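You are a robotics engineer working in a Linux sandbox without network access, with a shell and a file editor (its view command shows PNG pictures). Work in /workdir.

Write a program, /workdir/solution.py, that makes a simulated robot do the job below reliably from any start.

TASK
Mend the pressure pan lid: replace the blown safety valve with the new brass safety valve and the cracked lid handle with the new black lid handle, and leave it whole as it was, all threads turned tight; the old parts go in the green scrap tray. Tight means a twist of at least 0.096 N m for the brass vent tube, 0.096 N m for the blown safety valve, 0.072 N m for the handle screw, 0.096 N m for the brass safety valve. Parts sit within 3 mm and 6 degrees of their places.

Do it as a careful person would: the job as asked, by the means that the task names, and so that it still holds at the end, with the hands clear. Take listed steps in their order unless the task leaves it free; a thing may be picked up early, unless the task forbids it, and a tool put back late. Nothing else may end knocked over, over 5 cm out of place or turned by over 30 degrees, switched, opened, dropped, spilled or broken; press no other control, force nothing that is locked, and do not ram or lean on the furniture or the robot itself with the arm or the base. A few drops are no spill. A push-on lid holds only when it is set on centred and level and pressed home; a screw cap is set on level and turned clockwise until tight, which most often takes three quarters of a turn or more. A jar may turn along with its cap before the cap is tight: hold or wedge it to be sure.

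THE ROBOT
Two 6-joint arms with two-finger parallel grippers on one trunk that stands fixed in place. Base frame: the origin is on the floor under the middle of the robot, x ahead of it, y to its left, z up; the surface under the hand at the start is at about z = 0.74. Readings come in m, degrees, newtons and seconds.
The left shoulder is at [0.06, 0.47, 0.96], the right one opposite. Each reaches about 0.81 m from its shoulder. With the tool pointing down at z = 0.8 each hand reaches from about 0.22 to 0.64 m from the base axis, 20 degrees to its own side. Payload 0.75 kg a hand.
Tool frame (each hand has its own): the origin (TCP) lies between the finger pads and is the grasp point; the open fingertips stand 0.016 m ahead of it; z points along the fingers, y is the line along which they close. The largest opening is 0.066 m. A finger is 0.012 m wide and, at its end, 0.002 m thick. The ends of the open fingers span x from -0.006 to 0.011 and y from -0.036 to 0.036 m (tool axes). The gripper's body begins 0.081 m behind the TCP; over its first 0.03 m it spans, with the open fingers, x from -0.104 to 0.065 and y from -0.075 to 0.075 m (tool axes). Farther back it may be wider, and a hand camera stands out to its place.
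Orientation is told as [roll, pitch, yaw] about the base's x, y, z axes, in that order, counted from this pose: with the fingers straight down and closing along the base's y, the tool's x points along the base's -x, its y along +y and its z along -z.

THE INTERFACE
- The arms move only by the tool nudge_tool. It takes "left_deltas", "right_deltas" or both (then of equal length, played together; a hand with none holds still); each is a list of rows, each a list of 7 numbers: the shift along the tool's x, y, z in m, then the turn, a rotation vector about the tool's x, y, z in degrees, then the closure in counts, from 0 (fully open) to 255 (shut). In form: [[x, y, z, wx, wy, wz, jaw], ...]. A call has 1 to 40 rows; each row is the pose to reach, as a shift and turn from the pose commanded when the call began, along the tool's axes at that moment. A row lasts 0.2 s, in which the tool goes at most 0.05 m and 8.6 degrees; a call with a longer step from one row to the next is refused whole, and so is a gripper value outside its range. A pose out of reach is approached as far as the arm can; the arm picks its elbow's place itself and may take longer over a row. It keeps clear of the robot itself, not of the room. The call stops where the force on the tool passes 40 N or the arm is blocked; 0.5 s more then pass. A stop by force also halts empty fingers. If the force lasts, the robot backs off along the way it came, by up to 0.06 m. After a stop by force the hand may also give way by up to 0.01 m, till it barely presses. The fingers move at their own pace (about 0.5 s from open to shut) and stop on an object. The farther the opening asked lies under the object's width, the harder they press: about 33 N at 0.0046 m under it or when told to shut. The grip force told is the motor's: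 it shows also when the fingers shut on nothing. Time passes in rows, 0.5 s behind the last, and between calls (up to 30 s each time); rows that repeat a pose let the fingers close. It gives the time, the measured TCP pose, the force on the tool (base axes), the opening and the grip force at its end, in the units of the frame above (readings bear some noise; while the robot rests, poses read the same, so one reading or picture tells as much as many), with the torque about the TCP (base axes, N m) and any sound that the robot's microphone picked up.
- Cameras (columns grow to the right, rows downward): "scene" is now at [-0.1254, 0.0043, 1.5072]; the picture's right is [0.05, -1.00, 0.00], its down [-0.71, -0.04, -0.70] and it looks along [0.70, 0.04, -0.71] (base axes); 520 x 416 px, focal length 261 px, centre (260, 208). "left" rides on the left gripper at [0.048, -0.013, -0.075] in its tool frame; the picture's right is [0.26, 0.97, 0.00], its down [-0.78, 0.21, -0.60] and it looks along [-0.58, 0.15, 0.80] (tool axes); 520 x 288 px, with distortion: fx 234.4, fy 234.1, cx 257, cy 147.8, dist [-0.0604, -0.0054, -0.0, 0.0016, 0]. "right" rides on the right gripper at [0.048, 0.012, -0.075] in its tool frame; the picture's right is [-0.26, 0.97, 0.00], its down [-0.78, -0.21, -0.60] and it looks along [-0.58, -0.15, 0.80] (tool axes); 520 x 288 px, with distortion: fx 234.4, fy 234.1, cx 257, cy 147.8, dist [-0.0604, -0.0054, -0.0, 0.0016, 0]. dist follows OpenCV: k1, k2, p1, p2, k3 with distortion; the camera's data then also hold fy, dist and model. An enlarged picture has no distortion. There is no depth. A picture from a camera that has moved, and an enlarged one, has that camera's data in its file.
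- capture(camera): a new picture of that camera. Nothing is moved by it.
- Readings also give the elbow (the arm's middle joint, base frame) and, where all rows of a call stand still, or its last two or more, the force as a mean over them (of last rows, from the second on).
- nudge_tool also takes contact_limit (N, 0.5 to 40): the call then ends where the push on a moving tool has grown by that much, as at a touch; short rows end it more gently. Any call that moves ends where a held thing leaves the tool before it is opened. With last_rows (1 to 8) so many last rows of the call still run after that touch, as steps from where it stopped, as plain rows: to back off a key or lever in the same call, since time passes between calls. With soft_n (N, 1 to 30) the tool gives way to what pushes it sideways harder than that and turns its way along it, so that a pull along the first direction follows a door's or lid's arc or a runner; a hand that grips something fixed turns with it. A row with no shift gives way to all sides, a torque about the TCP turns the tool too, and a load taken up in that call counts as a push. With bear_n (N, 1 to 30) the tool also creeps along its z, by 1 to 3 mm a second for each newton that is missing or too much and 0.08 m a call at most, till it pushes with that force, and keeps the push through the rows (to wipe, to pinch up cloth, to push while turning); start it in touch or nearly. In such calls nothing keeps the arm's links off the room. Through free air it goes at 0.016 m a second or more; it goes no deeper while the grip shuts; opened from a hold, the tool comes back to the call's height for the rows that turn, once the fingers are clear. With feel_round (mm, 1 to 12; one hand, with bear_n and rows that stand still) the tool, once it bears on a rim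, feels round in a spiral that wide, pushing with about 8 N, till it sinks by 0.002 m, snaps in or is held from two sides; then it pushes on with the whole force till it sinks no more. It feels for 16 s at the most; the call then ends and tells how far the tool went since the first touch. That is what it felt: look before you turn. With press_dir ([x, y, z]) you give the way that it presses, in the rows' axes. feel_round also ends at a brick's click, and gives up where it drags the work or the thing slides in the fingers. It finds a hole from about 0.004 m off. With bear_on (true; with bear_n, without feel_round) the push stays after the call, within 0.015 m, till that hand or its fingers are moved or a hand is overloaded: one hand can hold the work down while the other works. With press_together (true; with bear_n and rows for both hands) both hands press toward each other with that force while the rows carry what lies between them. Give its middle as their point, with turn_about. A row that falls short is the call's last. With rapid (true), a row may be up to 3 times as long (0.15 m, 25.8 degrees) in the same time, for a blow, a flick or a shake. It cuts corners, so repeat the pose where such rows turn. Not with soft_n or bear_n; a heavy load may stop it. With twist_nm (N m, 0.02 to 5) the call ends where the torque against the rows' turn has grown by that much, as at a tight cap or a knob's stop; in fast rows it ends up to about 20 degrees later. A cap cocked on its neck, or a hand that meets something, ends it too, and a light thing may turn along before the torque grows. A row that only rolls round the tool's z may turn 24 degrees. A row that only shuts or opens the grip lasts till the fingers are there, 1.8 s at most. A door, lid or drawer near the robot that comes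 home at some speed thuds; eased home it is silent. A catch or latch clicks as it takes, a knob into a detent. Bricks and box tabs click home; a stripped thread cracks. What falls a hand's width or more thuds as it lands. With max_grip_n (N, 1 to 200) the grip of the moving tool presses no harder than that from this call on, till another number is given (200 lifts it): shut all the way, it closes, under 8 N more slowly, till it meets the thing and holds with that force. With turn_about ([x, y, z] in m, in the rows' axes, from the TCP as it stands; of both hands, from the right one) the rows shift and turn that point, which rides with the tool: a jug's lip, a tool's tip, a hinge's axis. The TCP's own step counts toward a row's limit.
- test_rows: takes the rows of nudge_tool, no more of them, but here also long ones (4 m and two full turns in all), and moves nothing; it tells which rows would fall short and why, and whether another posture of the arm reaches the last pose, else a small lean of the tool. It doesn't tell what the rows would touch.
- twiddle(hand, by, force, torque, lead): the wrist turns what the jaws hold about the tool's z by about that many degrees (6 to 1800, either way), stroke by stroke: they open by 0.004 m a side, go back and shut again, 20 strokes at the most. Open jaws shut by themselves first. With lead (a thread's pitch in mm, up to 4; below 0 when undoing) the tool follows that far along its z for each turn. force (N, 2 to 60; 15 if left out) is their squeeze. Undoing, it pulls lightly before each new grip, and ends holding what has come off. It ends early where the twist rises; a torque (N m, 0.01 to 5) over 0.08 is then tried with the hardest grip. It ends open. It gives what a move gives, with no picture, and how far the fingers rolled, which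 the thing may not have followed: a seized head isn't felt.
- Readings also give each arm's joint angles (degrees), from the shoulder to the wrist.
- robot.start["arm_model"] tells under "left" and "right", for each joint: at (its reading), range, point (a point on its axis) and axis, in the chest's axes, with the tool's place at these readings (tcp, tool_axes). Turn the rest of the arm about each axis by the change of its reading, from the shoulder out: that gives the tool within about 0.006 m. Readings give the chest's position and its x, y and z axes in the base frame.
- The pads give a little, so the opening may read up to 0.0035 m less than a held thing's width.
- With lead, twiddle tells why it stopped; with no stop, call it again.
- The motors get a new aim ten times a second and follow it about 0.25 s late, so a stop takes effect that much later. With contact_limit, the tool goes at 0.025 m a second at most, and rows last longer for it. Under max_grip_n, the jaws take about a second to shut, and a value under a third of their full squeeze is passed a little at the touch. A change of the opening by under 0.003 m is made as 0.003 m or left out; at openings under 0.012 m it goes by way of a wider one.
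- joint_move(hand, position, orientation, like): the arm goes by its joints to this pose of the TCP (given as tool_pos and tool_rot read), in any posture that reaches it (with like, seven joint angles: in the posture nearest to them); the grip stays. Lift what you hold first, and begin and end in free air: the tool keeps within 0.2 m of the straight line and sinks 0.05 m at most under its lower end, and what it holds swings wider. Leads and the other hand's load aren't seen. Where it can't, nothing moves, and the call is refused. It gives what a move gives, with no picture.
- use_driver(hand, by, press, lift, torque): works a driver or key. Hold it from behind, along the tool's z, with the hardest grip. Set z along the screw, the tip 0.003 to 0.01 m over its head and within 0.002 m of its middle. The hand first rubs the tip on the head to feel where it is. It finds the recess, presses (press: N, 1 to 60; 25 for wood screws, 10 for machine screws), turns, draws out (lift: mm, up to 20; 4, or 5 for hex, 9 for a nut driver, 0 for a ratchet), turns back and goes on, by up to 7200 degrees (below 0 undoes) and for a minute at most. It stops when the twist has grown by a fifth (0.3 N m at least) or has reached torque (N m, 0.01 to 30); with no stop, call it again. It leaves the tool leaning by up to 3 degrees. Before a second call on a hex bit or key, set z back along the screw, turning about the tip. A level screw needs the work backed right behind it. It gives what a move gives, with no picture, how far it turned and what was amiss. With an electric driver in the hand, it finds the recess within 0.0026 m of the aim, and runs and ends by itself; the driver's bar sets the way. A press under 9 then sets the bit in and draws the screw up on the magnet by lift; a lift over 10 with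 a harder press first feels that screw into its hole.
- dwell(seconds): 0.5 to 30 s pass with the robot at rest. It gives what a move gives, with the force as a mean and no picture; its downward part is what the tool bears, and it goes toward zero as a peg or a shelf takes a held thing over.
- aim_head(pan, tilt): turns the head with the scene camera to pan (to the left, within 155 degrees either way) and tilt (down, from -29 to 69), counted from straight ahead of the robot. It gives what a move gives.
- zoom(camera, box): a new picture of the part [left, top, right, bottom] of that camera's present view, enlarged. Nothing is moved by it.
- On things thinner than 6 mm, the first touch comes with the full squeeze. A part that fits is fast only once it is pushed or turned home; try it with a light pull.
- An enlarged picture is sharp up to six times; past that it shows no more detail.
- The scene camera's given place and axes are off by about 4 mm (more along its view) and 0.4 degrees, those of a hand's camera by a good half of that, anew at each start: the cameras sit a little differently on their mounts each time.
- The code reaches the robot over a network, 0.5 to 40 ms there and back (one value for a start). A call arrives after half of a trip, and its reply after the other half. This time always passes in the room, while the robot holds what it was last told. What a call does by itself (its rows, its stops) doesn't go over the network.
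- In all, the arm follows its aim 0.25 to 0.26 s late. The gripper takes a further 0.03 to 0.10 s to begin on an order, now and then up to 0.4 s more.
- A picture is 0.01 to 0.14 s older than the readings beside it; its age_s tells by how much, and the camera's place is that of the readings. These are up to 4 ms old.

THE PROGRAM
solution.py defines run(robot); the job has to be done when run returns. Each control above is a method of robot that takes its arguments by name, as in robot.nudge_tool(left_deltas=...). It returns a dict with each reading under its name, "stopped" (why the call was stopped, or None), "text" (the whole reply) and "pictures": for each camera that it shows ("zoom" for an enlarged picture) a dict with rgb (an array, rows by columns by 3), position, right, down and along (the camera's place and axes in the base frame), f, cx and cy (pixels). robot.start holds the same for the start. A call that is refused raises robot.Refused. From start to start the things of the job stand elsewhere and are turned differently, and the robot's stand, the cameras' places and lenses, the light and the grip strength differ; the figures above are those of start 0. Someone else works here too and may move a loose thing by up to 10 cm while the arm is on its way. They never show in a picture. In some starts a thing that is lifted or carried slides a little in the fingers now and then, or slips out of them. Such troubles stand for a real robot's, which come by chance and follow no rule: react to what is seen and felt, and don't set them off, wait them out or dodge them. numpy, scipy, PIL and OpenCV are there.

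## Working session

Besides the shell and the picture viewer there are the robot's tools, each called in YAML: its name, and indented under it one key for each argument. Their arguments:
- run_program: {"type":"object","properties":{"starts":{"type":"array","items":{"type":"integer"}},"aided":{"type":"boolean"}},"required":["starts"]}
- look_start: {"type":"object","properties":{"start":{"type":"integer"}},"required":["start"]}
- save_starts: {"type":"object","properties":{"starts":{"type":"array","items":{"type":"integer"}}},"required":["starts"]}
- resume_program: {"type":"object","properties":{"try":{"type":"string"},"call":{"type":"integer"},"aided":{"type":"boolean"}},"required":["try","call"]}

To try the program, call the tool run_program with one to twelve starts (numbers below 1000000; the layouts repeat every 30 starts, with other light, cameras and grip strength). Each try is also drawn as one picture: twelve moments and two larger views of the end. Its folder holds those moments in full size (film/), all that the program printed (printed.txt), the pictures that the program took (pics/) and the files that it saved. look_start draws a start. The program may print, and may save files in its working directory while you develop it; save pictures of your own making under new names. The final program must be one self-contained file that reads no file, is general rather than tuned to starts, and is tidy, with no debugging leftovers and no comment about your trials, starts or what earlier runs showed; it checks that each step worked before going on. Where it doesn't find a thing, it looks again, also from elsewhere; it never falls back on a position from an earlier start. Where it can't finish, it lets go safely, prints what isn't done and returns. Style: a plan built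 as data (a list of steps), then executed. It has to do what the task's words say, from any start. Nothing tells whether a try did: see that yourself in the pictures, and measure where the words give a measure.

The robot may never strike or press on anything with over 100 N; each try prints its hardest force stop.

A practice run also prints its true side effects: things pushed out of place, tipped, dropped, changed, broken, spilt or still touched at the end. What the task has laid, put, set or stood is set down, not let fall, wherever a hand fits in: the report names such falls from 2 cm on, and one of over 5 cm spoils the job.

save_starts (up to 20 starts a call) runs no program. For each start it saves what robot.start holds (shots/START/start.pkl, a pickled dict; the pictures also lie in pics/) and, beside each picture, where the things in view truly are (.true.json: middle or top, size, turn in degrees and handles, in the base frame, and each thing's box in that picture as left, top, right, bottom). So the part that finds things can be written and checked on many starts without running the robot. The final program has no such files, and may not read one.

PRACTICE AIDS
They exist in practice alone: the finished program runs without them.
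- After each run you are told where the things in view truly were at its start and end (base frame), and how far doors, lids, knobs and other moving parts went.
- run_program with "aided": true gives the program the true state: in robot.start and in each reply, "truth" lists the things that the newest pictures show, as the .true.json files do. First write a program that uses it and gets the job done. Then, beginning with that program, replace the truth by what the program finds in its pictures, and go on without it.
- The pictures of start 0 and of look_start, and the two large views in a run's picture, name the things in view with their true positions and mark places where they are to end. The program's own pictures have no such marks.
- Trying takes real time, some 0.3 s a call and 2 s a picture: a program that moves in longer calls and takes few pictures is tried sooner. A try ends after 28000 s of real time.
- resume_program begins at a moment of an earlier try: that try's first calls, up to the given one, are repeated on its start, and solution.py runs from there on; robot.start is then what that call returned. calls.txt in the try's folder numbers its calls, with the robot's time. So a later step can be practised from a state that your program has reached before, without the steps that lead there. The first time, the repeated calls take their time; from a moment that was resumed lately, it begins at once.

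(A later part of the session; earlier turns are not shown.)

```bash
cd /workdir; f(){ n=$(grep -n "$2" runs/041_start$1/log.txt | head -1 | cut -d: -f1); sed -n "$((n-$3)),$((n+$4))p" runs/041_start$1/log.txt | cut -c1-215; echo; }; f 91 "inner screw in the rack': no hand" 22 12; f 98 "left the tool" 16 22
```

```text
#447   sight l lid 0.88 n842 w0 [-0.2  0.1 -0.   0.  -0.  -0.1] offs [ 1.  -0.2  0.8 -6.2 -0.5  2.7] at 467 140 y-134.4 TRUE 457 120 760 y-137 t0 3.6s
#447   refit l inner screw 0.86 n223 w0 moved [-0.  -0.   0.1 -0.1  0.2  0. ] on lid [85.9  0.  57.1] y-166 t0 TRUE 402 68 790 y-68 t0
#448     plumb off 1.4 F [-0.5  0.8  2.5]
#449     line_up 1 [ 0.5 -0.4 -2.   1.7 -0.8 -0.1]
#451   sight l lid 0.87 n837 w0 [ 0.1  0.1  0.2  0.  -0.   0. ] offs [ 1.  -0.2  0.8 -6.2 -0.6  2.7] at 467 140 y-134.4 TRUE 457 120 760 y-137 t0 5.2s
#451   refit l inner screw 0.86 n222 w0 moved [ 0.1 -0.1 -0.2 -0.1  0.2 -0. ] on lid [86.  -0.1 56.8] y-166 t0 TRUE 402 68 790 y-68 t0
#452     plumb off 1.7 F [-2.1  2.9  2.6]
#452     line_up 0 [-0.1  0.3 -1.7  1.9 -0.6 -0.1]
#454   sight l lid 0.88 n841 w0 [ 0.   0.  -0.1 -0.  -0.  -0. ] offs [ 1.  -0.2  0.8 -6.2 -0.5  2.7] at 467 140 y-134.4 TRUE 457 120 760 y-137 t0 5.3s
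#454   refit l inner screw 0.85 n222 w0 moved [-0.   0.   0.1  0.   0.1  0. ] on lid [85.9 -0.  56.9] y-166 t0 TRUE 402 68 790 y-68 t0
#455     plumb off 1.3 F [-3.8  3.7  1.8]
#455     line_up 0 [ 0.   0.1 -1.3  1.8 -0.7 -0.1]
#457   sight l lid 0.88 n839 w0 [-0.1  0.1  0.   0.  -0.   0. ] offs [ 1.  -0.2  0.8 -6.2 -0.6  2.7] at 467 140 y-134.4 TRUE 457 120 760 y-137 t0 6.4s
#457   refit l inner screw 0.86 n223 w0 moved [-0.  -0.   0.1  0.1  0.1 -0. ] on lid [85.9 -0.1 57. ] y-166 t0 TRUE 402 68 790 y-68 t0
#457   engage 19 rise 5.0 wound -193 tip [ 1.4  0.  56. ]
#458     strokes 5 19 -19.0 xyz [406.2  76.3 795.2] F [-4.3  4.4  0.9] op 7.8 T -0.06 real 2351
#459     strokes 2 38 0 xyz [406.5  75.9 794.7] F [-2.4  2.7  2.4] op 7.8 T -0.01 real 2366
#460     grip l 0.013 12.9 0.0
#461     roll 19.2 {} q -90.2 T -0.018 op 12.9
#462     grip l 0.013 12.9 0.1
#463     plumb off -1.3 F [ 5.8 -6.8 -3.2]
#463 STEP 4 stand the inner screw in the rack t 822.1 real 2373
#463 >>> Setback in 'stand the inner screw in the rack': no hand finds a way to take the inner screw there
#464     bear 0 xyz [407.3  77.1 816.7] F [ 0.7 -0.3  0.7]
#465     grip l None 12.9 0.0
#466     plumb off -1.2 F [ 8.5 -8.5 -2.6]
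#466 SEARCH inner screw [([403.0, 67.0, 790.0], 0), ([386.0, 50.0, 789.0], 0)]
#469    travel l 2 to [ 279.9  549.8 1064. ] miss [ 4.9  1.4 -0.2  0.5  0.7 -0.3]
#477   guesses 472 [406.6  78.6] 1.14@369,125 1.04@379,92 1.04@342,27
#477   guesses 473 [406.6 278.6] 0.91@410,313 0.82@387,198 0.79@375,178
#477   guesses 474 [ 406.6 -121.4] 0.84@282,-36 0.74@364,-160 0.70@352,-161
#477   guesses 475 [606.6  78.6] 1.15@474,132 0.97@467,143 0.92@510,143
#477   guesses 476 [ 606.6 -121.4] 0.71@557,-150 0.71@595,-149 0.63@576,-149
#477   guesses 477 [606.6 278.6] 1.04@576,334 1.03@534,327 1.02@663,361
#480    travel l 3 to [369.3 125.4 824. ] miss [-0.7 -2.1  0.6 -0.6 -0.2 -0.2]

#414     roll 19.1 {} q -22.8 T -0.033 op 13.0
#415     grip l 0.013 13.0 0.0
#416     plumb off -2.3 F [ 3.9 -3.1 -4.6]
#416 STEP 6 stand the outer screw in the rack t 769.3 real 2036
#416  TAKE left outer screw cost 3.3 lean 8 open 23 tip [ 0.  -3.1 -0.3] q [41. 40. 79.  2. 55. -9.]
#419    travel l 3 to [454.8 119.  832.3] miss [ 1.8 -0.9  0.4 -0.3 -0.1  0.1]
#421   sight l lid 0.79 n927 w0 [ 0.4  1.8 -0.4  0.   0.   0.1] offs [ 0.1 -0.3  0.4 -0.2 -1.2 -0. ] at 402 218 y-61.3 TRUE 404 208 760 y-61 t0 1.8s
#421   refit l outer screw 0.85 n222 w0 moved [-0.1  0.4  0.1 -0.3  0.3  0.1] on lid [110.    0.4  56.9] y101 t0 TRUE 452 122 790 y-175 t0
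#426     settle 4 [ 0.7 -0.6 -0.1 -0.2  0.  -0.3]
#428   sight l lid 0.85 n896 w0 [ 0.2 -0.2  0.1  0.  -0.   0. ] offs [ 0.1 -0.3  0.4 -0.2 -1.2 -0. ] at 402 218 y-61.3 TRUE 404 208 760 y-61 t0 1.2s
#428   refit l outer screw 0.86 n222 w0 moved [-0.2 -0.1  0.1 -0.2  0.   0. ] on lid [109.8   0.4  57. ] y101 t0 TRUE 452 122 790 y-175 t0
#430     line_up 2 [  0.6  -0.6 -10.4  -0.3   0.2   0.2]
#431     plumb off 3.7 F [-0.4  0.9  2.5]
#435     line_up 4 [-1.2  1.6 -6.8  0.1  0.5  0.2]
#437     sink 2 left 5.2 xyz [458.5 117.7 802.1] F [-6.3  4.8  7.4]
#438     grip l 0.0 7.0 33.0
#439 STOPPED stopped in row 3 (left hand): the held thing left the tool; the commanded pose is now the measured one
#439 >>> Setback in 'stand the outer screw in the rack': the left arm stopped: stopped in row 3 (left hand): the held thing left the tool; the commanded pose is now the measured one
#440     bear 0 xyz [457.8 119.3 805.1] F [-0.7  0.7 -2.1]
#441     plumb off -2.1 F [ 2.  -2.4 -5. ]
#442     grip l 0.0 0.0 25.4
#442   SET DOWN outer screw 3 None True
#443     bear 0 xyz [456.4 120.2 814.8] F [ 6.8 -5.6 -0.9]
#444     grip l 0.014 14.0 0.1
#445     plumb off -1.4 F [ 6.1 -5.6 -4. ]
#445 SEARCH outer screw [([378.0, 499.0, 755.0], 0), ([451.0, 121.0, 790.0], 0)]
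#447    travel l 2 to [454.7 121.9 853.3] miss [ 0.3 -1.4  0.3 -0.1  0.  -0.2]
#449   sight l lid 0.44 n1209 w0 [ 0.4 -0.1  0.5 -0.  -0.   0. ] offs [ 0.1 -0.3  0.4 -0.2 -1.2 -0. ] at 402 218 y-61.2 TRUE 404 208 760 y-61 t0 3.4s
#449   refit l outer screw 0.87 n232 w0 moved [-0.2 -0.3 -0.1  0.3  0.4 -0. ] on lid [109.6   0.   56.9] y101 t0 TRUE 451 121 790 y180 t0
#449   is_at outer screw lid False
#452    travel l 2 to [ 280.1  549.9 1064. ] miss [ 0.2 -1.1 -0.8  0.3  0.4  0.5]
#463   guesses 455 [453.3 124.1] 1.09@419,116 1.07@439,113 1.06@428,119
#463   guesses 456 [253.3 124.1] 0.97@300,184 0.91@328,139 0.89@315,149
#463   guesses 457 [453.3 -75.9] 0.83@489,1 0.82@501,1 0.81@491,22
#463   guesses 458 [453.3 324.1] 1.03@392,217 0.75@467,390 0.75@416,385
#463   guesses 459 [653.3 124.1] 1.10@728,159 0.92@744,191 0.82@638,54
#463   guesses 460 [253.3 -75.9] 0.84@229,-136 0.82@229,-168 0.79@229,-149
#463   guesses 461 [253.3 324.1] 0.89@305,262 0.86@302,251 0.86@317,279
#463   guesses 462 [653.3 -75.9] 1.23@639,-17 0.81@633,18 0.77@629,-10
```

```bash
cd /workdir; f(){ n=$(grep -n "$2" runs/041_start$1/log.txt | head -1 | cut -d: -f1); sed -n "$((n-$3)),$((n+$4))p" runs/041_start$1/log.txt | cut -c1-215; echo; }; f 102 "inner screw is not where" 32 8; f 103 "inner screw is not where" 32 8
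```

```text
#1252   sunk to 1.6 aside [-0.1 -1. ] holes [[-0.1, 0.7], [0.1, -0.3]]
#1253     plumb off -1.6 F [ 3.9 -4.7 -4.1]
#1254     plumb off -0.7 F [ 0.7 -1.9 -3.6]
#1258     line_up 4 [-0.1  0.3 -1.8 -0.2  1.1 -0.2]
#1260     sink 2 left 2.1 xyz [420.3  74.7 779.9] F [ 0.3 -1.7  5.8]
#1260   sunk to 1.6 aside [-0.6  0.3] holes [[-0.1, 0.7], [0.1, -0.3]]
#1261     plumb off -0.8 F [  7.6 -10.5  -3.5]
#1263     line_up 2 [ 0.2 -0.1  0.4 -0.3  1.9  0.1]
#1265     sink 2 left 2.0 xyz [420.9  74.8 779.8] F [-2.5  1.4  4.8]
#1265   sunk to 1.5 aside [0.1 0.4] holes [[-0.1, 0.7], [0.1, -0.3]]
#1266     plumb off -2.6 F [ 4.  -5.8 -5.5]
#1267     plumb off -2.0 F [-0.3  0.9 -4.5]
#1268     plumb off -1.8 F [ 2.4 -4.6 -4.6]
#1275     line_up 7 [ 0.   0.1 -0.1 -0.6  2.  -0. ]
#1277     sink 2 left 2.2 xyz [420.4  75.7 780. ] F [-4.9  6.9  4. ]
#1277   sunk to 1.7 aside [-0.5  1.3] holes [[-0.1, 0.7], [0.1, -0.3]]
#1278     plumb off -3.0 F [ 3.7 -4.5 -4.9]
#1279     plumb off -0.8 F [ 6.4 -8.1 -4.1]
#1286     line_up 7 [-0.9 -0.1 -1.6 -0.4  2.6  0.2]
#1288     sink 2 left 2.0 xyz [421.8  73.9 779.8] F [0.1 0.1 6.2]
#1288   sunk to 1.5 aside [ 1.  -0.4] holes [[-0.1, 0.7], [0.1, -0.3]]
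#1289     plumb off -3.4 F [ 4.  -4.9 -4.3]
#1290     plumb off -0.9 F [ 5.9 -6.6 -4. ]
#1297     line_up 7 [-0.2  0.3  0.1 -0.2  3.2  0. ]
#1299     sink 2 left 1.9 xyz [421.   75.5 779.7] F [0.9 0.  4.9]
#1299   sunk to 1.4 aside [0.2 1.2] holes [[-0.1, 0.7], [0.1, -0.3]]
#1299   PLUGGED inner screw 70 1.4
#1300     bear 2 xyz [420.4  71.7 794.5] F [ 2.8 -3.6  1.6]
#1301     grip l 0.0233 23.7 0.1
#1302     plumb off -2.4 F [ 4.4 -6.  -3.6]
#1304   sight l lid 0.81 n1023 w0 [ 0.1 -1.2 -0.6 -0.1  0.  -0.5] offs [-1.6 -0.  -0.3  7.6  2.1  0.4] at 462 150 y-119.4 TRUE 468 150 760 y-119 t0 1.5s
#1304   refit l inner screw 0.33 n235 w0 moved [ 0.  0. -0.  0. -0. -0.] on lid [86.6 -0.8 56.9] y-30 t3 TRUE 435 92 797 y-25 t55
#1304 >>> Setback in 'stand the inner screw in its hole': the inner screw is not where it was
#1305     bear 0 xyz [419.2  72.2 810.9] F [ 1.2 -1.4 -0.4]
#1306     grip l None 23.7 0.0
#1307     plumb off -0.9 F [ 2.8 -3.2 -4.2]
#1307 SEARCH inner screw [([435.0, 92.0, 797.0], 55)]
#1309    travel l 2 to [410.7  83.9 850.8] miss [0.1 0.4 0.5 0.1 0.  0. ]
#1311   sight l lid 0.74 n1465 w0 [-0.5  0.5 -1.2 -0.1  0.   0. ] offs [-1.5 -0.2 -0.2  7.5  2.   0.4] at 463 149 y-119.5 TRUE 468 150 760 y-119 t0 3.0s
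#1311   refit l inner screw 0.38 n228 w0 moved [-0.  0. -0. -0. -0.  0.] on lid [86.6 -0.8 56.9] y-30 t3 TRUE 435 92 797 y-25 t55
#1311   is_at inner screw lid False

#1558     plumb off -1.3 F [ 3.5 -4.6 -5.2]
#1559     plumb off -1.1 F [ 3.5 -4.1 -4.5]
#1561     line_up 2 [-0.1  0.4 -1.4 -0.2  0.7 -0.1]
#1563     sink 2 left 2.2 xyz [341.1  40.6 781.7] F [-1.7  1.6  7.6]
#1563   sunk to 1.7 aside [-0.3 -0.2] holes [[0.2, 0.1], [-0.2, -0.5]]
#1564     plumb off -1.3 F [ 4.3 -6.8 -5. ]
#1565     plumb off -0.5 F [ 5.7 -9.4 -3.8]
#1567     line_up 2 [-0.2  0.5 -2.3  0.1  1.2  0.1]
#1569     sink 2 left 2.1 xyz [342.6  40.9 781.6] F [-3.5  5.9  3. ]
#1569   sunk to 1.6 aside [1.2 0.1] holes [[0.2, 0.1], [-0.2, -0.5]]
#1570     plumb off -0.3 F [ 1.1 -2.  -5.1]
#1576     line_up 6 [-0.5  0.5 -2.4 -0.1  0.8 -0. ]
#1578     sink 2 left 2.4 xyz [340.5  41.  781.9] F [-2.9  6.1  4.2]
#1578   sunk to 1.9 aside [-1.   0.2] holes [[0.2, 0.1], [-0.2, -0.5]]
#1579     plumb off -2.7 F [ 3.4 -4.1 -4.7]
#1580     plumb off 0.2 F [ 2.1 -4.3 -4.1]
#1587     line_up 7 [-1.2  1.1 -3.7  0.8  0.9  0.2]
#1589     sink 2 left 2.0 xyz [342.1  39.7 781.5] F [-1.3  2.8  2.4]
#1589   sunk to 1.5 aside [ 0.6 -1.1] holes [[0.2, 0.1], [-0.2, -0.5]]
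#1590     plumb off -0.7 F [ 4.6 -6.5 -4.8]
#1591     line_up 1 [-0.1  0.6 -1.4  0.5  0.4  0.1]
#1593     sink 2 left 2.6 xyz [340.1  42.8 782.1] F [-1.   1.3  3.3]
#1593   sunk to 2.1 aside [-1.3  2. ] holes [[0.2, 0.1], [-0.2, -0.5]]
#1593   PLUGGED inner screw 64 2.1
#1594     bear 2 xyz [342.9  42.8 796.3] F [ 2.5 -3.7 -0.5]
#1595 STOPPED stopped in row 1 (left hand): the force on the tool passed its limit at 40 N (the readings are from after the stop); the commanded pose is now the measured one
#1595 SOUND ['heard: thud, thud, thud']
#1595     grip l 0.0235 23.9 0.2
#1596 SOUND ['heard: thud, thud, thud']
#1596     plumb off -13.4 F [ 4.2 -4.5 -3.9]
#1598   sight l lid 0.50 n893 w1 [17.8 -6.5  0.2  0.   0.1 -8.7] offs [-0.2  0.2 -0.7  0.   1.9  2.7] at 386 92 y-134.3 TRUE 380 84 760 y-135 t0 8.3s
#1598   refit l inner screw 0.41 n173 w1 moved [ 0. -0. -0.  0. -0.  0.] on lid [86.   0.  56.9] y-179 t0 TRUE 365 -111 743 y-176 t82
#1598 >>> Setback in 'stand the inner screw in its hole': the inner screw is not where it was
#1599     bear 0 xyz [340.4  44.5 805.9] F [ 0.2 -0.9  1.8]
#1600     grip l None 23.9 0.1
#1601     plumb off -2.2 F [  6.8 -10.   -2.7]
#1601 SEARCH inner screw [([365.0, -111.0, 743.0], 82)]
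#1603    travel l 2 to [325.9  30.1 854.2] miss [-0.1 -1.9  2.8 -0.1 -0.4 -0.3]
#1605   sight l lid 0.45 n1213 w1 [ 1.1 -6.7  0.4 -0.  -0.  -4.4] offs [-0.2  0.2 -0.6 -0.   1.9  2.8] at 385 91 y-138.6 TRUE 380 84 760 y-135 t0 8.3s
#1605   refit l inner screw 0.58 n239 w0 moved [-0.  -0.5 -0.1 -0.4  0.   0.1] on lid [86.  -0.5 56.8] y-179 t0 TRUE 365 -111 743 y-176 t82
#1605   is_at inner screw lid True
```

```bash
cd /workdir && wc -l src/*.py && cat src/70_handling.py
```

```text
   213 src/10_geom.py
   289 src/20_vision.py
    76 src/30_models.py
   419 src/40_arm.py
   163 src/50_things.py
   224 src/60_bench.py
   254 src/65_find.py
   468 src/70_handling.py
   324 src/80_job.py
    67 src/90_plan.py
  2497 total


# ---------------------------------------------------------------- picking up and putting down

Choice = namedtuple("Choice", "cost grip opening seat")
Leg = namedtuple("Leg", "cost arm spot choice")
NO_WAY, HOPELESS, REGRIP = Choice(np.inf, None, None, None), 30.0, 6.0
SPIRAL = [(0, 0, 0)] * 4 + [(0.8 * MM * np.cos(a), 0.8 * MM * np.sin(a), 0) for a in np.arange(5) * 4 * np.pi / 5]


def leaning(up):
    """What it costs to lean the hand so far that the base's z lies along `up` in the tool's axes."""
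    lean = np.degrees(np.arccos(np.clip(-up[..., 2], -1, 1)))
    sideways = np.degrees(np.arcsin(np.clip(up[..., 1], -1, 1)))
    return np.where(lean < 56, (lean / 22) ** 2 + (sideways / 9) ** 2, np.inf)


def crowding(arm, tool, width, solids, own, give=0.0):
    """What it costs to come down there, close or open the fingers on a thing and go up, and the opening to use.
    The fingers may brush the `solids` by so much as these `give`."""
    best, shut = (np.inf, None), carry(tool, hand_points(width + 2.5 * MM))

    def room(points):
        if clearance(own, points, MM, SWAY) < 0.2 * MM or clearance(solids, points, MM, SWAY, give) < 0.2 * MM:
            return 0.0
        return min(clearance(solids, points + height * MM * UP, 6 * MM, SWAY, give) for height in (4, 11, 20, 35))

    least = room(shut)
    strain = np.inf if least < MM else max(arm.strain(tool), arm.strain(shift(0, 0, 0.05) @ tool) - 3)
    for side, extra in ((7 * MM, 0.0), (3 * MM, 1.0)):
        opening = max(width + 2 * side, 0.014)
        if strain + extra < best[0]:
            spare = min(room(carry(tool, hand_points(opening))), least)
            if spare > MM:
                best = min(best, (strain + extra + ((6 * MM - spare) / (2.5 * MM)) ** 2, opening), key=lambda b: b[0])
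    return best


class Fitting:
    """A held thing on the way to its seat, from which heights are counted. `error` is how far the camera
    misjudges the thing's place in the fingers."""

    def __init__(self, arm, thing, spot, seat):
        self.arm, self.thing, self.spot, self.seat = arm, thing, spot, seat
        self.error = np.zeros(3)

    @property
    def foot(self):
        return carry(self.thing.seat, self.thing.kind.foot) - self.error

    @property
    def height(self):
        return self.arm.height(self.foot) - self.point(0.0)[2]

    def point(self, height):
        return carry(self.spot.place(self.seat), self.thing.kind.foot) + height * UP

    def tool(self, height):
        return shift(0, 0, height) @ self.spot.place(self.seat) @ inv(self.thing.seat) @ pose(self.error)

    def holes(self):
        """How far aside the hole of each plate lies."""
        offs = [carry(plate.place, self.seat[:3, 3]) - self.spot.place(self.seat)[:3, 3] for plate in self.spot.plates]
        return np.array(offs or [np.zeros(3)]) * (1, 1, 0)

    def aim(self, height, aside=(0, 0, 0), within=0.35 * MM):
        self.arm.line_up(pose(aside) @ self.tool(height), self.foot, sinking=True, within=within)

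    def sink(self, height, spare=0.0):
        return self.arm.sink(self.point(height)[2], self.foot, spare)

    def plumb(self, height):
        self.arm.plumb(self.point(height)[2], self.foot)

    def lift(self, height):
        for _ in range(3):
            if self.height < height - MM:
                self.plumb(height)

    def learn(self):
        """The thing stands on the hole's rim: what it seems higher or lower is an error along the line of sight."""
        ray, off = unit(self.foot - self.arm.mount[:3, 3]), self.height - self.spot.depth
        if (-1.0 if self.spot.plates else -2.5) * MM < off < 2.5 * MM:
            self.error = self.error + 0.5 * off * ray / (self.arm.place[2, :3] @ ray)


class Hands(Finder):
    """Takes things from wherever they lie to wherever they are to go."""

    def choose(self, arm, thing, place, spot, memo=None, give=0.0):
        """The grip that suits best both to take a thing at a place and to put it at a spot."""
        memo, grips = {} if memo is None else memo, thing.kind.grips
        if "solids" not in memo:
            memo["solids"] = self.solids(thing), [part for part in self.whole(thing)[1] if part.blocks]
        solids, model = memo["solids"]

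        def crowded(where, grip, give=0.0):
            key = arm, ((where @ grip.tool).round(4) + 0.0).tobytes(), grip.width, give
            if key not in memo:
                memo[key] = crowding(arm, where @ grip.tool, grip.width, solids, moved(model, where), give)
            return memo[key]

        places = np.array([place] + [spot.place(seat) for seat in spot.seats])
        leans = leaning(places[:, 2, :3] @ np.array([grip.tool[:3, :3] for grip in grips]))
        costs = np.array([[grip.cost] for grip in grips]) + leans[:, :1] + spot.fuss * leans[:, 1:]
        best = Choice(HOPELESS, None, None, None)
        for index, k in zip(*np.unravel_index(np.argsort(costs, axis=None), costs.shape)):
            if costs[index, k] > best.cost - 0.3:
                break
            cost, opening = crowded(place, grips[index], give)
            if costs[index, k] + cost < best.cost - 0.3:
                cost += costs[index, k] + crowded(places[k + 1], grips[index])[0]
                best = min(best, Choice(cost, grips[index], opening, spot.seats[k]), key=cost_of)
        return best if best.grip else NO_WAY

    def choose_seat(self, arm, thing, spot):
        """The seat of a spot that suits best for a thing as it is held."""
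        solids, options = self.solids(), []
        for seat in spot.seats:
            tool = spot.place(seat) @ inv(thing.seat)
            if leaning(tool[2, :3]) < HOPELESS:
                raised = shift(0, 0, 1.5 * MM + spot.depth / 4) @ tool
                cost, opening = crowding(arm, raised, arm.opening + 1.5 * MM, solids, [])
                cost += spot.fuss * leaning(tool[2, :3]) + gap(arm.place, tool)[1] / 180
                options.append(Choice(cost, None, opening, seat))
        return min((choice for choice in options if choice.cost < HOPELESS), key=cost_of, default=NO_WAY)

    def approach(self, arm, thing, tool, opening, slacks=AT_REST):
        """Bring the open fingers round a thing, looking on the way. `tool` gives their newest goal."""
        top = carry(thing.place, thing.kind.points)
        top = top[np.linalg.norm((top - carry(tool(), TIP))[:, :2], axis=1) < 0.03, 2].max()
        over = top - carry(tool(), TIP)[2] + 6 * MM
        self.travel(arm, shift(0, 0, over + 0.025) @ tool(), opening)
        self.examine(arm, thing, slacks=slacks)
        arm.move(shift(0, 0, over + 2 * MM) @ tool(), pace=0.008)
        for _ in range(3):
            arm.settle(shift(0, 0, over) @ tool())
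            self.examine(arm, thing, slacks=slacks)
            if np.linalg.norm(arm.miss(tool(), TIP)[:2]) < 2.5 * MM:
                break
        self.descend(arm, tool())

    def descend(self, arm, goal):
        level = carry(goal, TIP)[2]
        if arm.height() > level + 3 * MM:
            arm.line_up(goal, within=0.7 * MM)
            arm.plumb(level + 2 * MM)
        arm.line_up(goal, sinking=True)
        arm.sink(level)

    def seize(self, arm, thing, choice):
        self.approach(arm, thing, lambda: thing.place @ choice.grip.tool, choice.opening)
        if not -6 * MM < arm.grip(0.0) - choice.grip.width < 3 * MM or arm.opening < 0.5 * MM:
            thing.misses.append(thing.place)
            self.withdraw(arm, choice.opening)
            raise Lost(thing)

    def withdraw(self, arm, opening):
        arm.grip(opening)
        arm.plumb(arm.height() + 0.018)

    def grasp(self, arm, thing, choice):
        """Close the fingers on a part, which they draw to their middle."""
        self.seize(arm, thing, choice)
        line, thing.hints = arm.place[:3, 1], [(thing.holder, thing.seat)]
        off = carry(arm.place, (0, 0, 0.01)) - carry(thing.place @ choice.grip.tool, (0, 0, 0.01))
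        thing.put(arm, pose(line * (line @ off)) @ thing.place)

    def take(self, arm, thing, choice):
        """Grip a thing and lift it. A screw or valve that takes the lid along is left for more undoing."""
        holder = thing.holder
        rooted = holder is self.lid and thing.post
        self.grasp(arm, thing, choice)
        start = carry(arm.place, TIP)
        for heights in ((6, 11), (18, 25)) if rooted else ((24,),):
            for height in heights:
                arm.nudge(start + height * MM * UP)
            if rooted and self.lid_follows(arm, start, heights[-1] * MM):
                for height in (arm.height() - start[2]) * np.array([0.6, 0.25, 0.0]):
                    arm.nudge(start + (height + MM) * UP)
                arm.bear()
                thing.holder, thing.seat = thing.hints[0]
                thing.wound, holder.stray = max(thing.wound, 0.0) + 200, UNSURE
                self.withdraw(arm, choice.opening)
                raise Trouble(f"the {thing.name} is not free yet")
        thing.wound = 0.0
        if holder:
            holder.stray = NUDGED
        self.check_hold(arm, thing)

    def lid_follows(self, arm, start, height):
        """Whether the lid has come up with a part that was gripped at a point and was to rise by a height.
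        Its weight keeps the hand far below that."""
        lid, rise = self.lid, carry(arm.place, TIP) - start
        views, (riders, model) = arm.views(start, 0.10), self.whole(lid)
        others, about = self.hiders(arm, start, lid, *riders), carry(inv(lid.place), start)
        tipped = lid.place @ twist(np.r_[0, 0, 0, 0, -np.degrees(rise[2] / (about[0] + LID_RADIUS * MM)), 0], about)
        still = find(views, model, lid.place, doubts((2 * MM, 2 * MM, MM), 1.0), about, others)
        lifted = find(views, model, pose(rise) @ tipped, doubts(MM + 0.07 * rise[2], 1.2), about, others)
        if rise[2] < height - 11 * MM:
            return lifted.score > still.score - 0.15
        return lifted.score > max(still.score + 0.05, FAIR) and carry(lifted.place, about)[2] > start[2] + 0.6 * rise[2]

    def check_hold(self, arm, thing, views=None):
        """See how a thing sits in the fingers."""
        if arm.opening < 0.5 * MM:
            raise Trouble(f"the {thing.name} has slipped out of the fingers")
        slacks = BY_ITS_HEAD if thing.kind is SCREWS else IN_HAND
        if not self.refit(arm, views or arm.views(thing.focus, thing.kind.spans[-1]), thing, slacks):
            raise Trouble(f"the {thing.name} has shifted in the fingers")

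    def lookout(self, arm, thing, above, target):
        """A pose near `above` from which a held thing hides little of its target."""
        marks = target + MM * np.array([(x, y, 0.5) for x in range(-16, 17, 8) for y in range(-16, 17, 8)])
        points, solids, options = self.outline(arm), self.solids(), []
        ahead, aside = np.cross(above[:3, 1], -UP), above[:3, 1] * (1, 1, 0)
        for x, y in product((0, -0.022), (0, -0.035, 0.035)):
            tool = pose(x * ahead + y * aside) @ above
            arm.lens.camera = tool @ arm.mount
            shown = arm.lens.inside(arm.lens.project(marks), 12) & ~hidden(
                arm.lens.eye, marks, [(hand(arm.opening), tool), (thing.kind.model, tool @ thing.seat)], MM)
            if clearance(solids, carry(tool, points), 0.01) > 8 * MM:
                options.append((shown.mean() - np.hypot(x, y) * 4 - 0.05 * arm.strain(tool), tool))
        return max(options, key=lambda option: option[0], default=(0, above))[1]

    def compare(self, arm, thing, base, target):
        """See a held thing and the place where it is to go in the same pictures."""
        views = arm.views(carry(thing.place, thing.kind.foot), *thing.kind.spans)
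        self.sight(arm, views, base, target)
        self.check_hold(arm, thing, views[::-1])

    def put(self, arm, thing, spot, choice):
        """Set a held thing down, or into its hole, and let go."""
        way, base, depth = Fitting(arm, thing, spot, choice.seat), spot.holder, spot.depth
        thing.hints = [(base, choice.seat)] + thing.hints[-1:]
        self.travel(arm, self.lookout(arm, thing, way.tool(depth + 0.035), way.point(depth)))
        if base and not self.sight(arm, arm.views(way.point(depth), 0.16, 0.06), base, way.point(depth)):
            raise Lost(base)
        self.check_hold(arm, thing)
        self.travel(arm, way.tool(depth + 0.022))
        arm.move(way.tool(depth + 7 * MM), pace=0.006)
        if depth:
            self.plug(way)
        else:
            self.hover(way, looks=3 * (base is self.lid))
            way.aim(0.0, within=MM)
            way.sink(-0.7 * MM)
            if base is self.lid:
                self.trim(arm, thing)
        off = way.point(0.0) - carry(thing.place, thing.kind.foot)
        self.release(arm, thing, base, off if depth else off * UP, choice.opening)

    def hover(self, way, looks=3):
        """Bring a held thing close over its place."""
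        arm, height = way.arm, way.spot.depth + 3.5 * MM
        arm.settle(way.tool(height), way.foot)
        for _ in range(looks):
            self.compare(arm, way.thing, way.spot.holder, way.point(way.spot.depth))
            if np.abs(arm.miss(way.tool(height), way.foot) / ([2 * MM] * 3 + [2.5] * 3)).max() < 1:
                return
            arm.settle(way.tool(height), way.foot)

    def plug(self, way):
        """Peck at a hole till a held thing is in it. Give up where something else is in the way or shifts."""
        depth, start = way.spot.depth, way.point(0.0)
        for nudge in SPIRAL:
            self.hover(way)
            holes = way.holes()
            if np.linalg.norm(holes[0] - holes[-1]) > 2.2 * MM or np.linalg.norm(way.point(0.0) - start) > 0.014:
                break
            if self.peck(way, holes.mean(0) + nudge):
                return self.find_stud(way) if way.spot.plates else None
            if way.height > depth + 3.5 * MM:
                break
            way.lift(depth + 4 * MM)
            if way.spot.plates:
                self.examine(way.arm, way.spot.plates[-1])
        raise Trouble(f"the {way.thing.name} does not go into its place")

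    def peck(self, way, aside):
        """Try once to lower a held thing into its hole, or through the plates. Tells whether that worked."""
        depth = way.spot.depth
        way.aim(depth - (MM if way.spot.plates else 0), aside)
        if way.sink(depth - 3.2 * MM) > 1.6 * MM:
            self.compare(way.arm, way.thing, way.spot.holder, way.point(depth))
            way.learn()
            return False
        if way.spot.plates:
            way.aim(depth - 4.5 * MM, way.holes()[0])
            return way.sink(depth - 5.7 * MM) < 2 * MM
        if depth > 5.2 * MM:
            way.plumb(MM)
        return way.sink(0.0, spare=MM) < max(2 * MM, depth / 3)

    def find_stud(self, way):
        """Under the plates, peck on till a screw's tip has dropped into its stud."""
        way.plumb(STUD_THREAD + 1.5 * MM)
        for count, nudge in enumerate(SPIRAL[2:8]):
            if count:
                way.lift(STUD_THREAD + 2.5 * MM)
            way.aim(STUD_THREAD, nudge)
            if way.sink(-0.5 * MM) < 1.7 * MM:
                return

    def release(self, arm, thing, base, off, opening):
        """Let go of a thing, which then lies `off` from where it was held, and see that it does."""
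        arm.bear(2)
        thing.put(base, pose(off) @ thing.place if base else thing.kind.settled(thing.place))
        self.withdraw(arm, opening)
        if base:
            base.stray = NUDGED
        self.examine(arm, thing)

    def trim(self, arm, thing):
        """Slide a held part that rests on the lid till it is seen to be in its place."""
        for _ in range(4):
            arm.bear()
            self.compare(arm, thing, self.lid, carry(self.lid.place, thing.kind.foot))
            goal, foot = self.lid.place @ inv(thing.seat), carry(thing.seat, thing.kind.foot)
            if np.abs(arm.miss(goal, foot)[[0, 1, 5]] / (0.6 * MM, 0.6 * MM, 1.2)).max() < 1:
                return
            arm.line_up(goal, foot)

    def straighten(self, arm, thing):
        """Push a part that lies askew on the lid into its place."""
        choice = self.choose(arm, thing, thing.place, Spot(self.lid, [np.eye(4)]))
        if choice is NO_WAY:
            raise Trouble(f"the fingers have no room at the {thing.name}")
        self.grasp(arm, thing, choice)
        self.trim(arm, thing)
        self.release(arm, thing, self.lid, np.zeros(3), choice.opening)

    def set_down(self, arm, thing):
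        """Free a hand: where the thing lies best, or else on the table just as it is held."""
        arm.bear()
        with suppress(Trouble):
            arm.plumb(arm.height() + 0.012)
            self.check_hold(arm, thing)
            stops = self.stopovers(thing, [arm], Spot(self.lid, [np.eye(4)]))
            legs = [Leg(choice.cost + REGRIP * (not stop.depth), arm, stop, choice)
                    for stop in stops for choice in [self.choose_seat(arm, thing, stop)] if choice is not NO_WAY]
            for leg in sorted(legs, key=cost_of)[:2]:
                with suppress(Trouble):
                    if thing.holder is arm:
                        self.put(arm, thing, leg.spot, leg.choice)
        if thing.holder is arm and arm.grip(0.0) > 0.5 * MM:
            with suppress(Trouble):
                seat = self.free_seats(thing, None, thing.kind.rests[0], [arm], [0], 0.07)[0]
                way = carry(seat - thing.place, thing.kind.middle)
                lowest = carry(arm.place, self.outline(arm))[:, 2].min()
                self.travel(arm, shift(*way[:2], TABLE + 0.025 - lowest) @ arm.place)
            for level in np.arange(arm.height(), TABLE + 2 * MM, -4 * MM):
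                if arm.sink(level) > 3.5 * MM:
                    break
            arm.bear()
            arm.grip(arm.opening + 0.012)
        if thing.holder is arm:
            thing.put(None, thing.place)
            thing.lost = True

    def stopovers(self, thing, arms, spot):
        """Spots to take a new grip at, first those where a thing lies most nearly as it has to end."""
        wanted, kind = spot.place(spot.seats[0])[2, :3], thing.kind
        stops = [self.rack(thing)] if kind.thread and spot.holder is self.lid else []
        for rest in sorted(kind.rests + kind.slants, key=lambda rest: angle_between(rest[2, :3], wanted)):
            headings = (0, 30) if kind.thread and abs(rest[2, 2]) > 0.99 else range(0, 360, 45)
            seats = self.free_seats(thing, None, rest, arms, headings, 0.07, 6 if kind is HANDLES else 3)
            stops += [Spot(None, [seat @ spin(angle) for angle in kind.spins]) for seat in seats]
        return stops

    def rack(self, thing):
        """The first hole of the rack that is free and takes a screw or valve."""
        holes = RACK_HOLES[2:] if thing.kind is VALVES else RACK_HOLES[1::-1]
        others = [other.focus for other in self.known(thing)
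                  if other.kind.thread and other.holder not in self.arms]
        x = max((x * MM for x, _ in holes),
                key=lambda x: min([0.012] + [np.linalg.norm(carry(self.tray.place, (x, 0, 0.02)) - p) for p in others]))
        depth = min(-thing.kind.foot[2], (RACK_TOP - 4) * MM)
        height = RACK_TOP * MM - depth - thing.kind.foot[2]
        return Spot(self.tray, [flat(x, 0, height, heading) for heading in range(0, 360, 30)], depth)

    def next_leg(self, thing, arm, spot, give=0.0):
        """Which hand takes a thing where next, on the easiest way to a spot that `arm` is to put it at.
        Where the thing lies too close to others, the fingers have to squeeze in."""
        memo = {}

        def first_leg(stop, onward):
            if thing.holder in self.arms:
                choices = {thing.holder: self.choose_seat(thing.holder, thing, stop)}
            else:
                choices = {one: self.choose(one, thing, thing.place, stop, memo, give)
                           for one in self.arms if one.distance(thing.focus) < 0.72}
            options = [Leg(choice.cost + onward, one, stop, choice)
                       for one, choice in choices.items() if one is arm or stop is not spot]
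            return min(options, key=cost_of, default=Leg(np.inf, arm, stop, NO_WAY))

        best, goals = first_leg(spot, 0.0), {spot: 0.0}
        stops = self.stopovers(thing, {arm, self.nearest_arm(thing.focus)}, spot) if best.cost > 1.5 * REGRIP else []
        for legs in (1, 2, 3):
            reached = {}
            for stop in stops:
                if best.cost < (2 * legs - 0.5) * REGRIP:
                    return best
                place = stop.place(stop.seats[0]) if stop.holder else thing.kind.settled(stop.seats[0])
                onward = REGRIP + min([self.choose(arm, thing, place, goal, memo).cost + rest
                                       for goal, rest in goals.items()], default=np.inf)
                if onward < best.cost:
                    best = min(best, first_leg(stop, onward), key=cost_of)
                    reached[stop] = onward
            goals = dict(sorted(reached.items(), key=lambda item: item[1])[:8])
            stops = [stop for stop in stops if stop not in reached]
        if best.cost == np.inf and thing.holder in self.arms:
            best = min((first_leg(stop, 0.0) for stop in self.stopovers(thing, [thing.holder], spot)), key=cost_of)
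        if best.cost < np.inf:
            return best
        if thing.holder not in self.arms:
            if give < 4 * MM:
                return self.next_leg(thing, arm, spot, give + 1.5 * MM)
            thing.lost, thing.hints, thing.misses = True, [], thing.misses + [thing.place]
        raise Trouble(f"no hand finds a way to take the {thing.name} there")

    def bring(self, thing, arm, spot):
        """Take a thing to a spot, with stops to turn it or to change hands where that is needed."""
        for _ in range(5):
            leg = None
            if thing.holder not in self.arms:
                viewer = self.nearest_arm(thing.focus, arm)
                if gap(viewer.place, pose(thing.focus))[0] > 0.06 or thing.viewer is not viewer:
                    self.visit(viewer, thing)
                leg = self.next_leg(thing, arm, spot)
                if leg.arm is not viewer:
                    self.visit(leg.arm, thing)
                self.take(leg.arm, thing, leg.choice)
                leg = leg._replace(choice=self.choose_seat(leg.arm, thing, leg.spot))
            if not leg or leg.choice is NO_WAY:
                leg = self.next_leg(thing, arm, spot)
            self.put(leg.arm, thing, leg.spot, leg.choice)
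            if leg.spot is spot:
                return
        raise Trouble(f"the {thing.name} could not be turned the right way up")

    def drag_lid(self, goal):
        """Slide the lid along the table."""
        arm, lid = self.left, self.lid
        choice = self.choose(arm, lid, lid.place, Spot(None, [goal]))
        if choice is NO_WAY:
            raise Trouble("the lid is out of reach")
        self.seize(arm, lid, choice)
        hold = inv(arm.place) @ lid.place
        try:
            arm.move(shift(0, 0, MM) @ goal @ inv(hold), pace=0.006, turn_pace=1.5)
            arm.bear()
        finally:
            there = arm.place @ hold
            lid.seat = pose(carry(there, lid.kind.focus) * (1, 1, 0) + TABLE * UP) @ spin(yaw_of(there)) @ pose(
                -lid.kind.focus * (1, 1, 0))
            lid.stray = (3 * MM, 3.0)
            self.withdraw(arm, choice.opening)
        self.examine(arm, lid)

    def can_slide(self, goal):
        """Whether the lid has room to slide to a place."""
        shadow = np.vstack([samples(LID[:1], 0.02), samples(HANDLE[4:5], 0.02)]) * (1, 1, 0) + 9 * MM * UP
        grip, solids, rooms = samples(HANDLE[2:4], 0.02) * (1, 1, 0) + 0.03 * UP, self.solids(self.lid), []
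        for share in np.linspace(0, 1, 5):
            low, high = (carry(between(self.lid.place, goal, share), points) for points in (shadow, grip))
            rooms.append(min(self.room(low, solids).min(), self.room(high, solids).min(), self.brink(low).min()))
        return min(rooms) > min(0.018, rooms[0] - 2 * MM)
```

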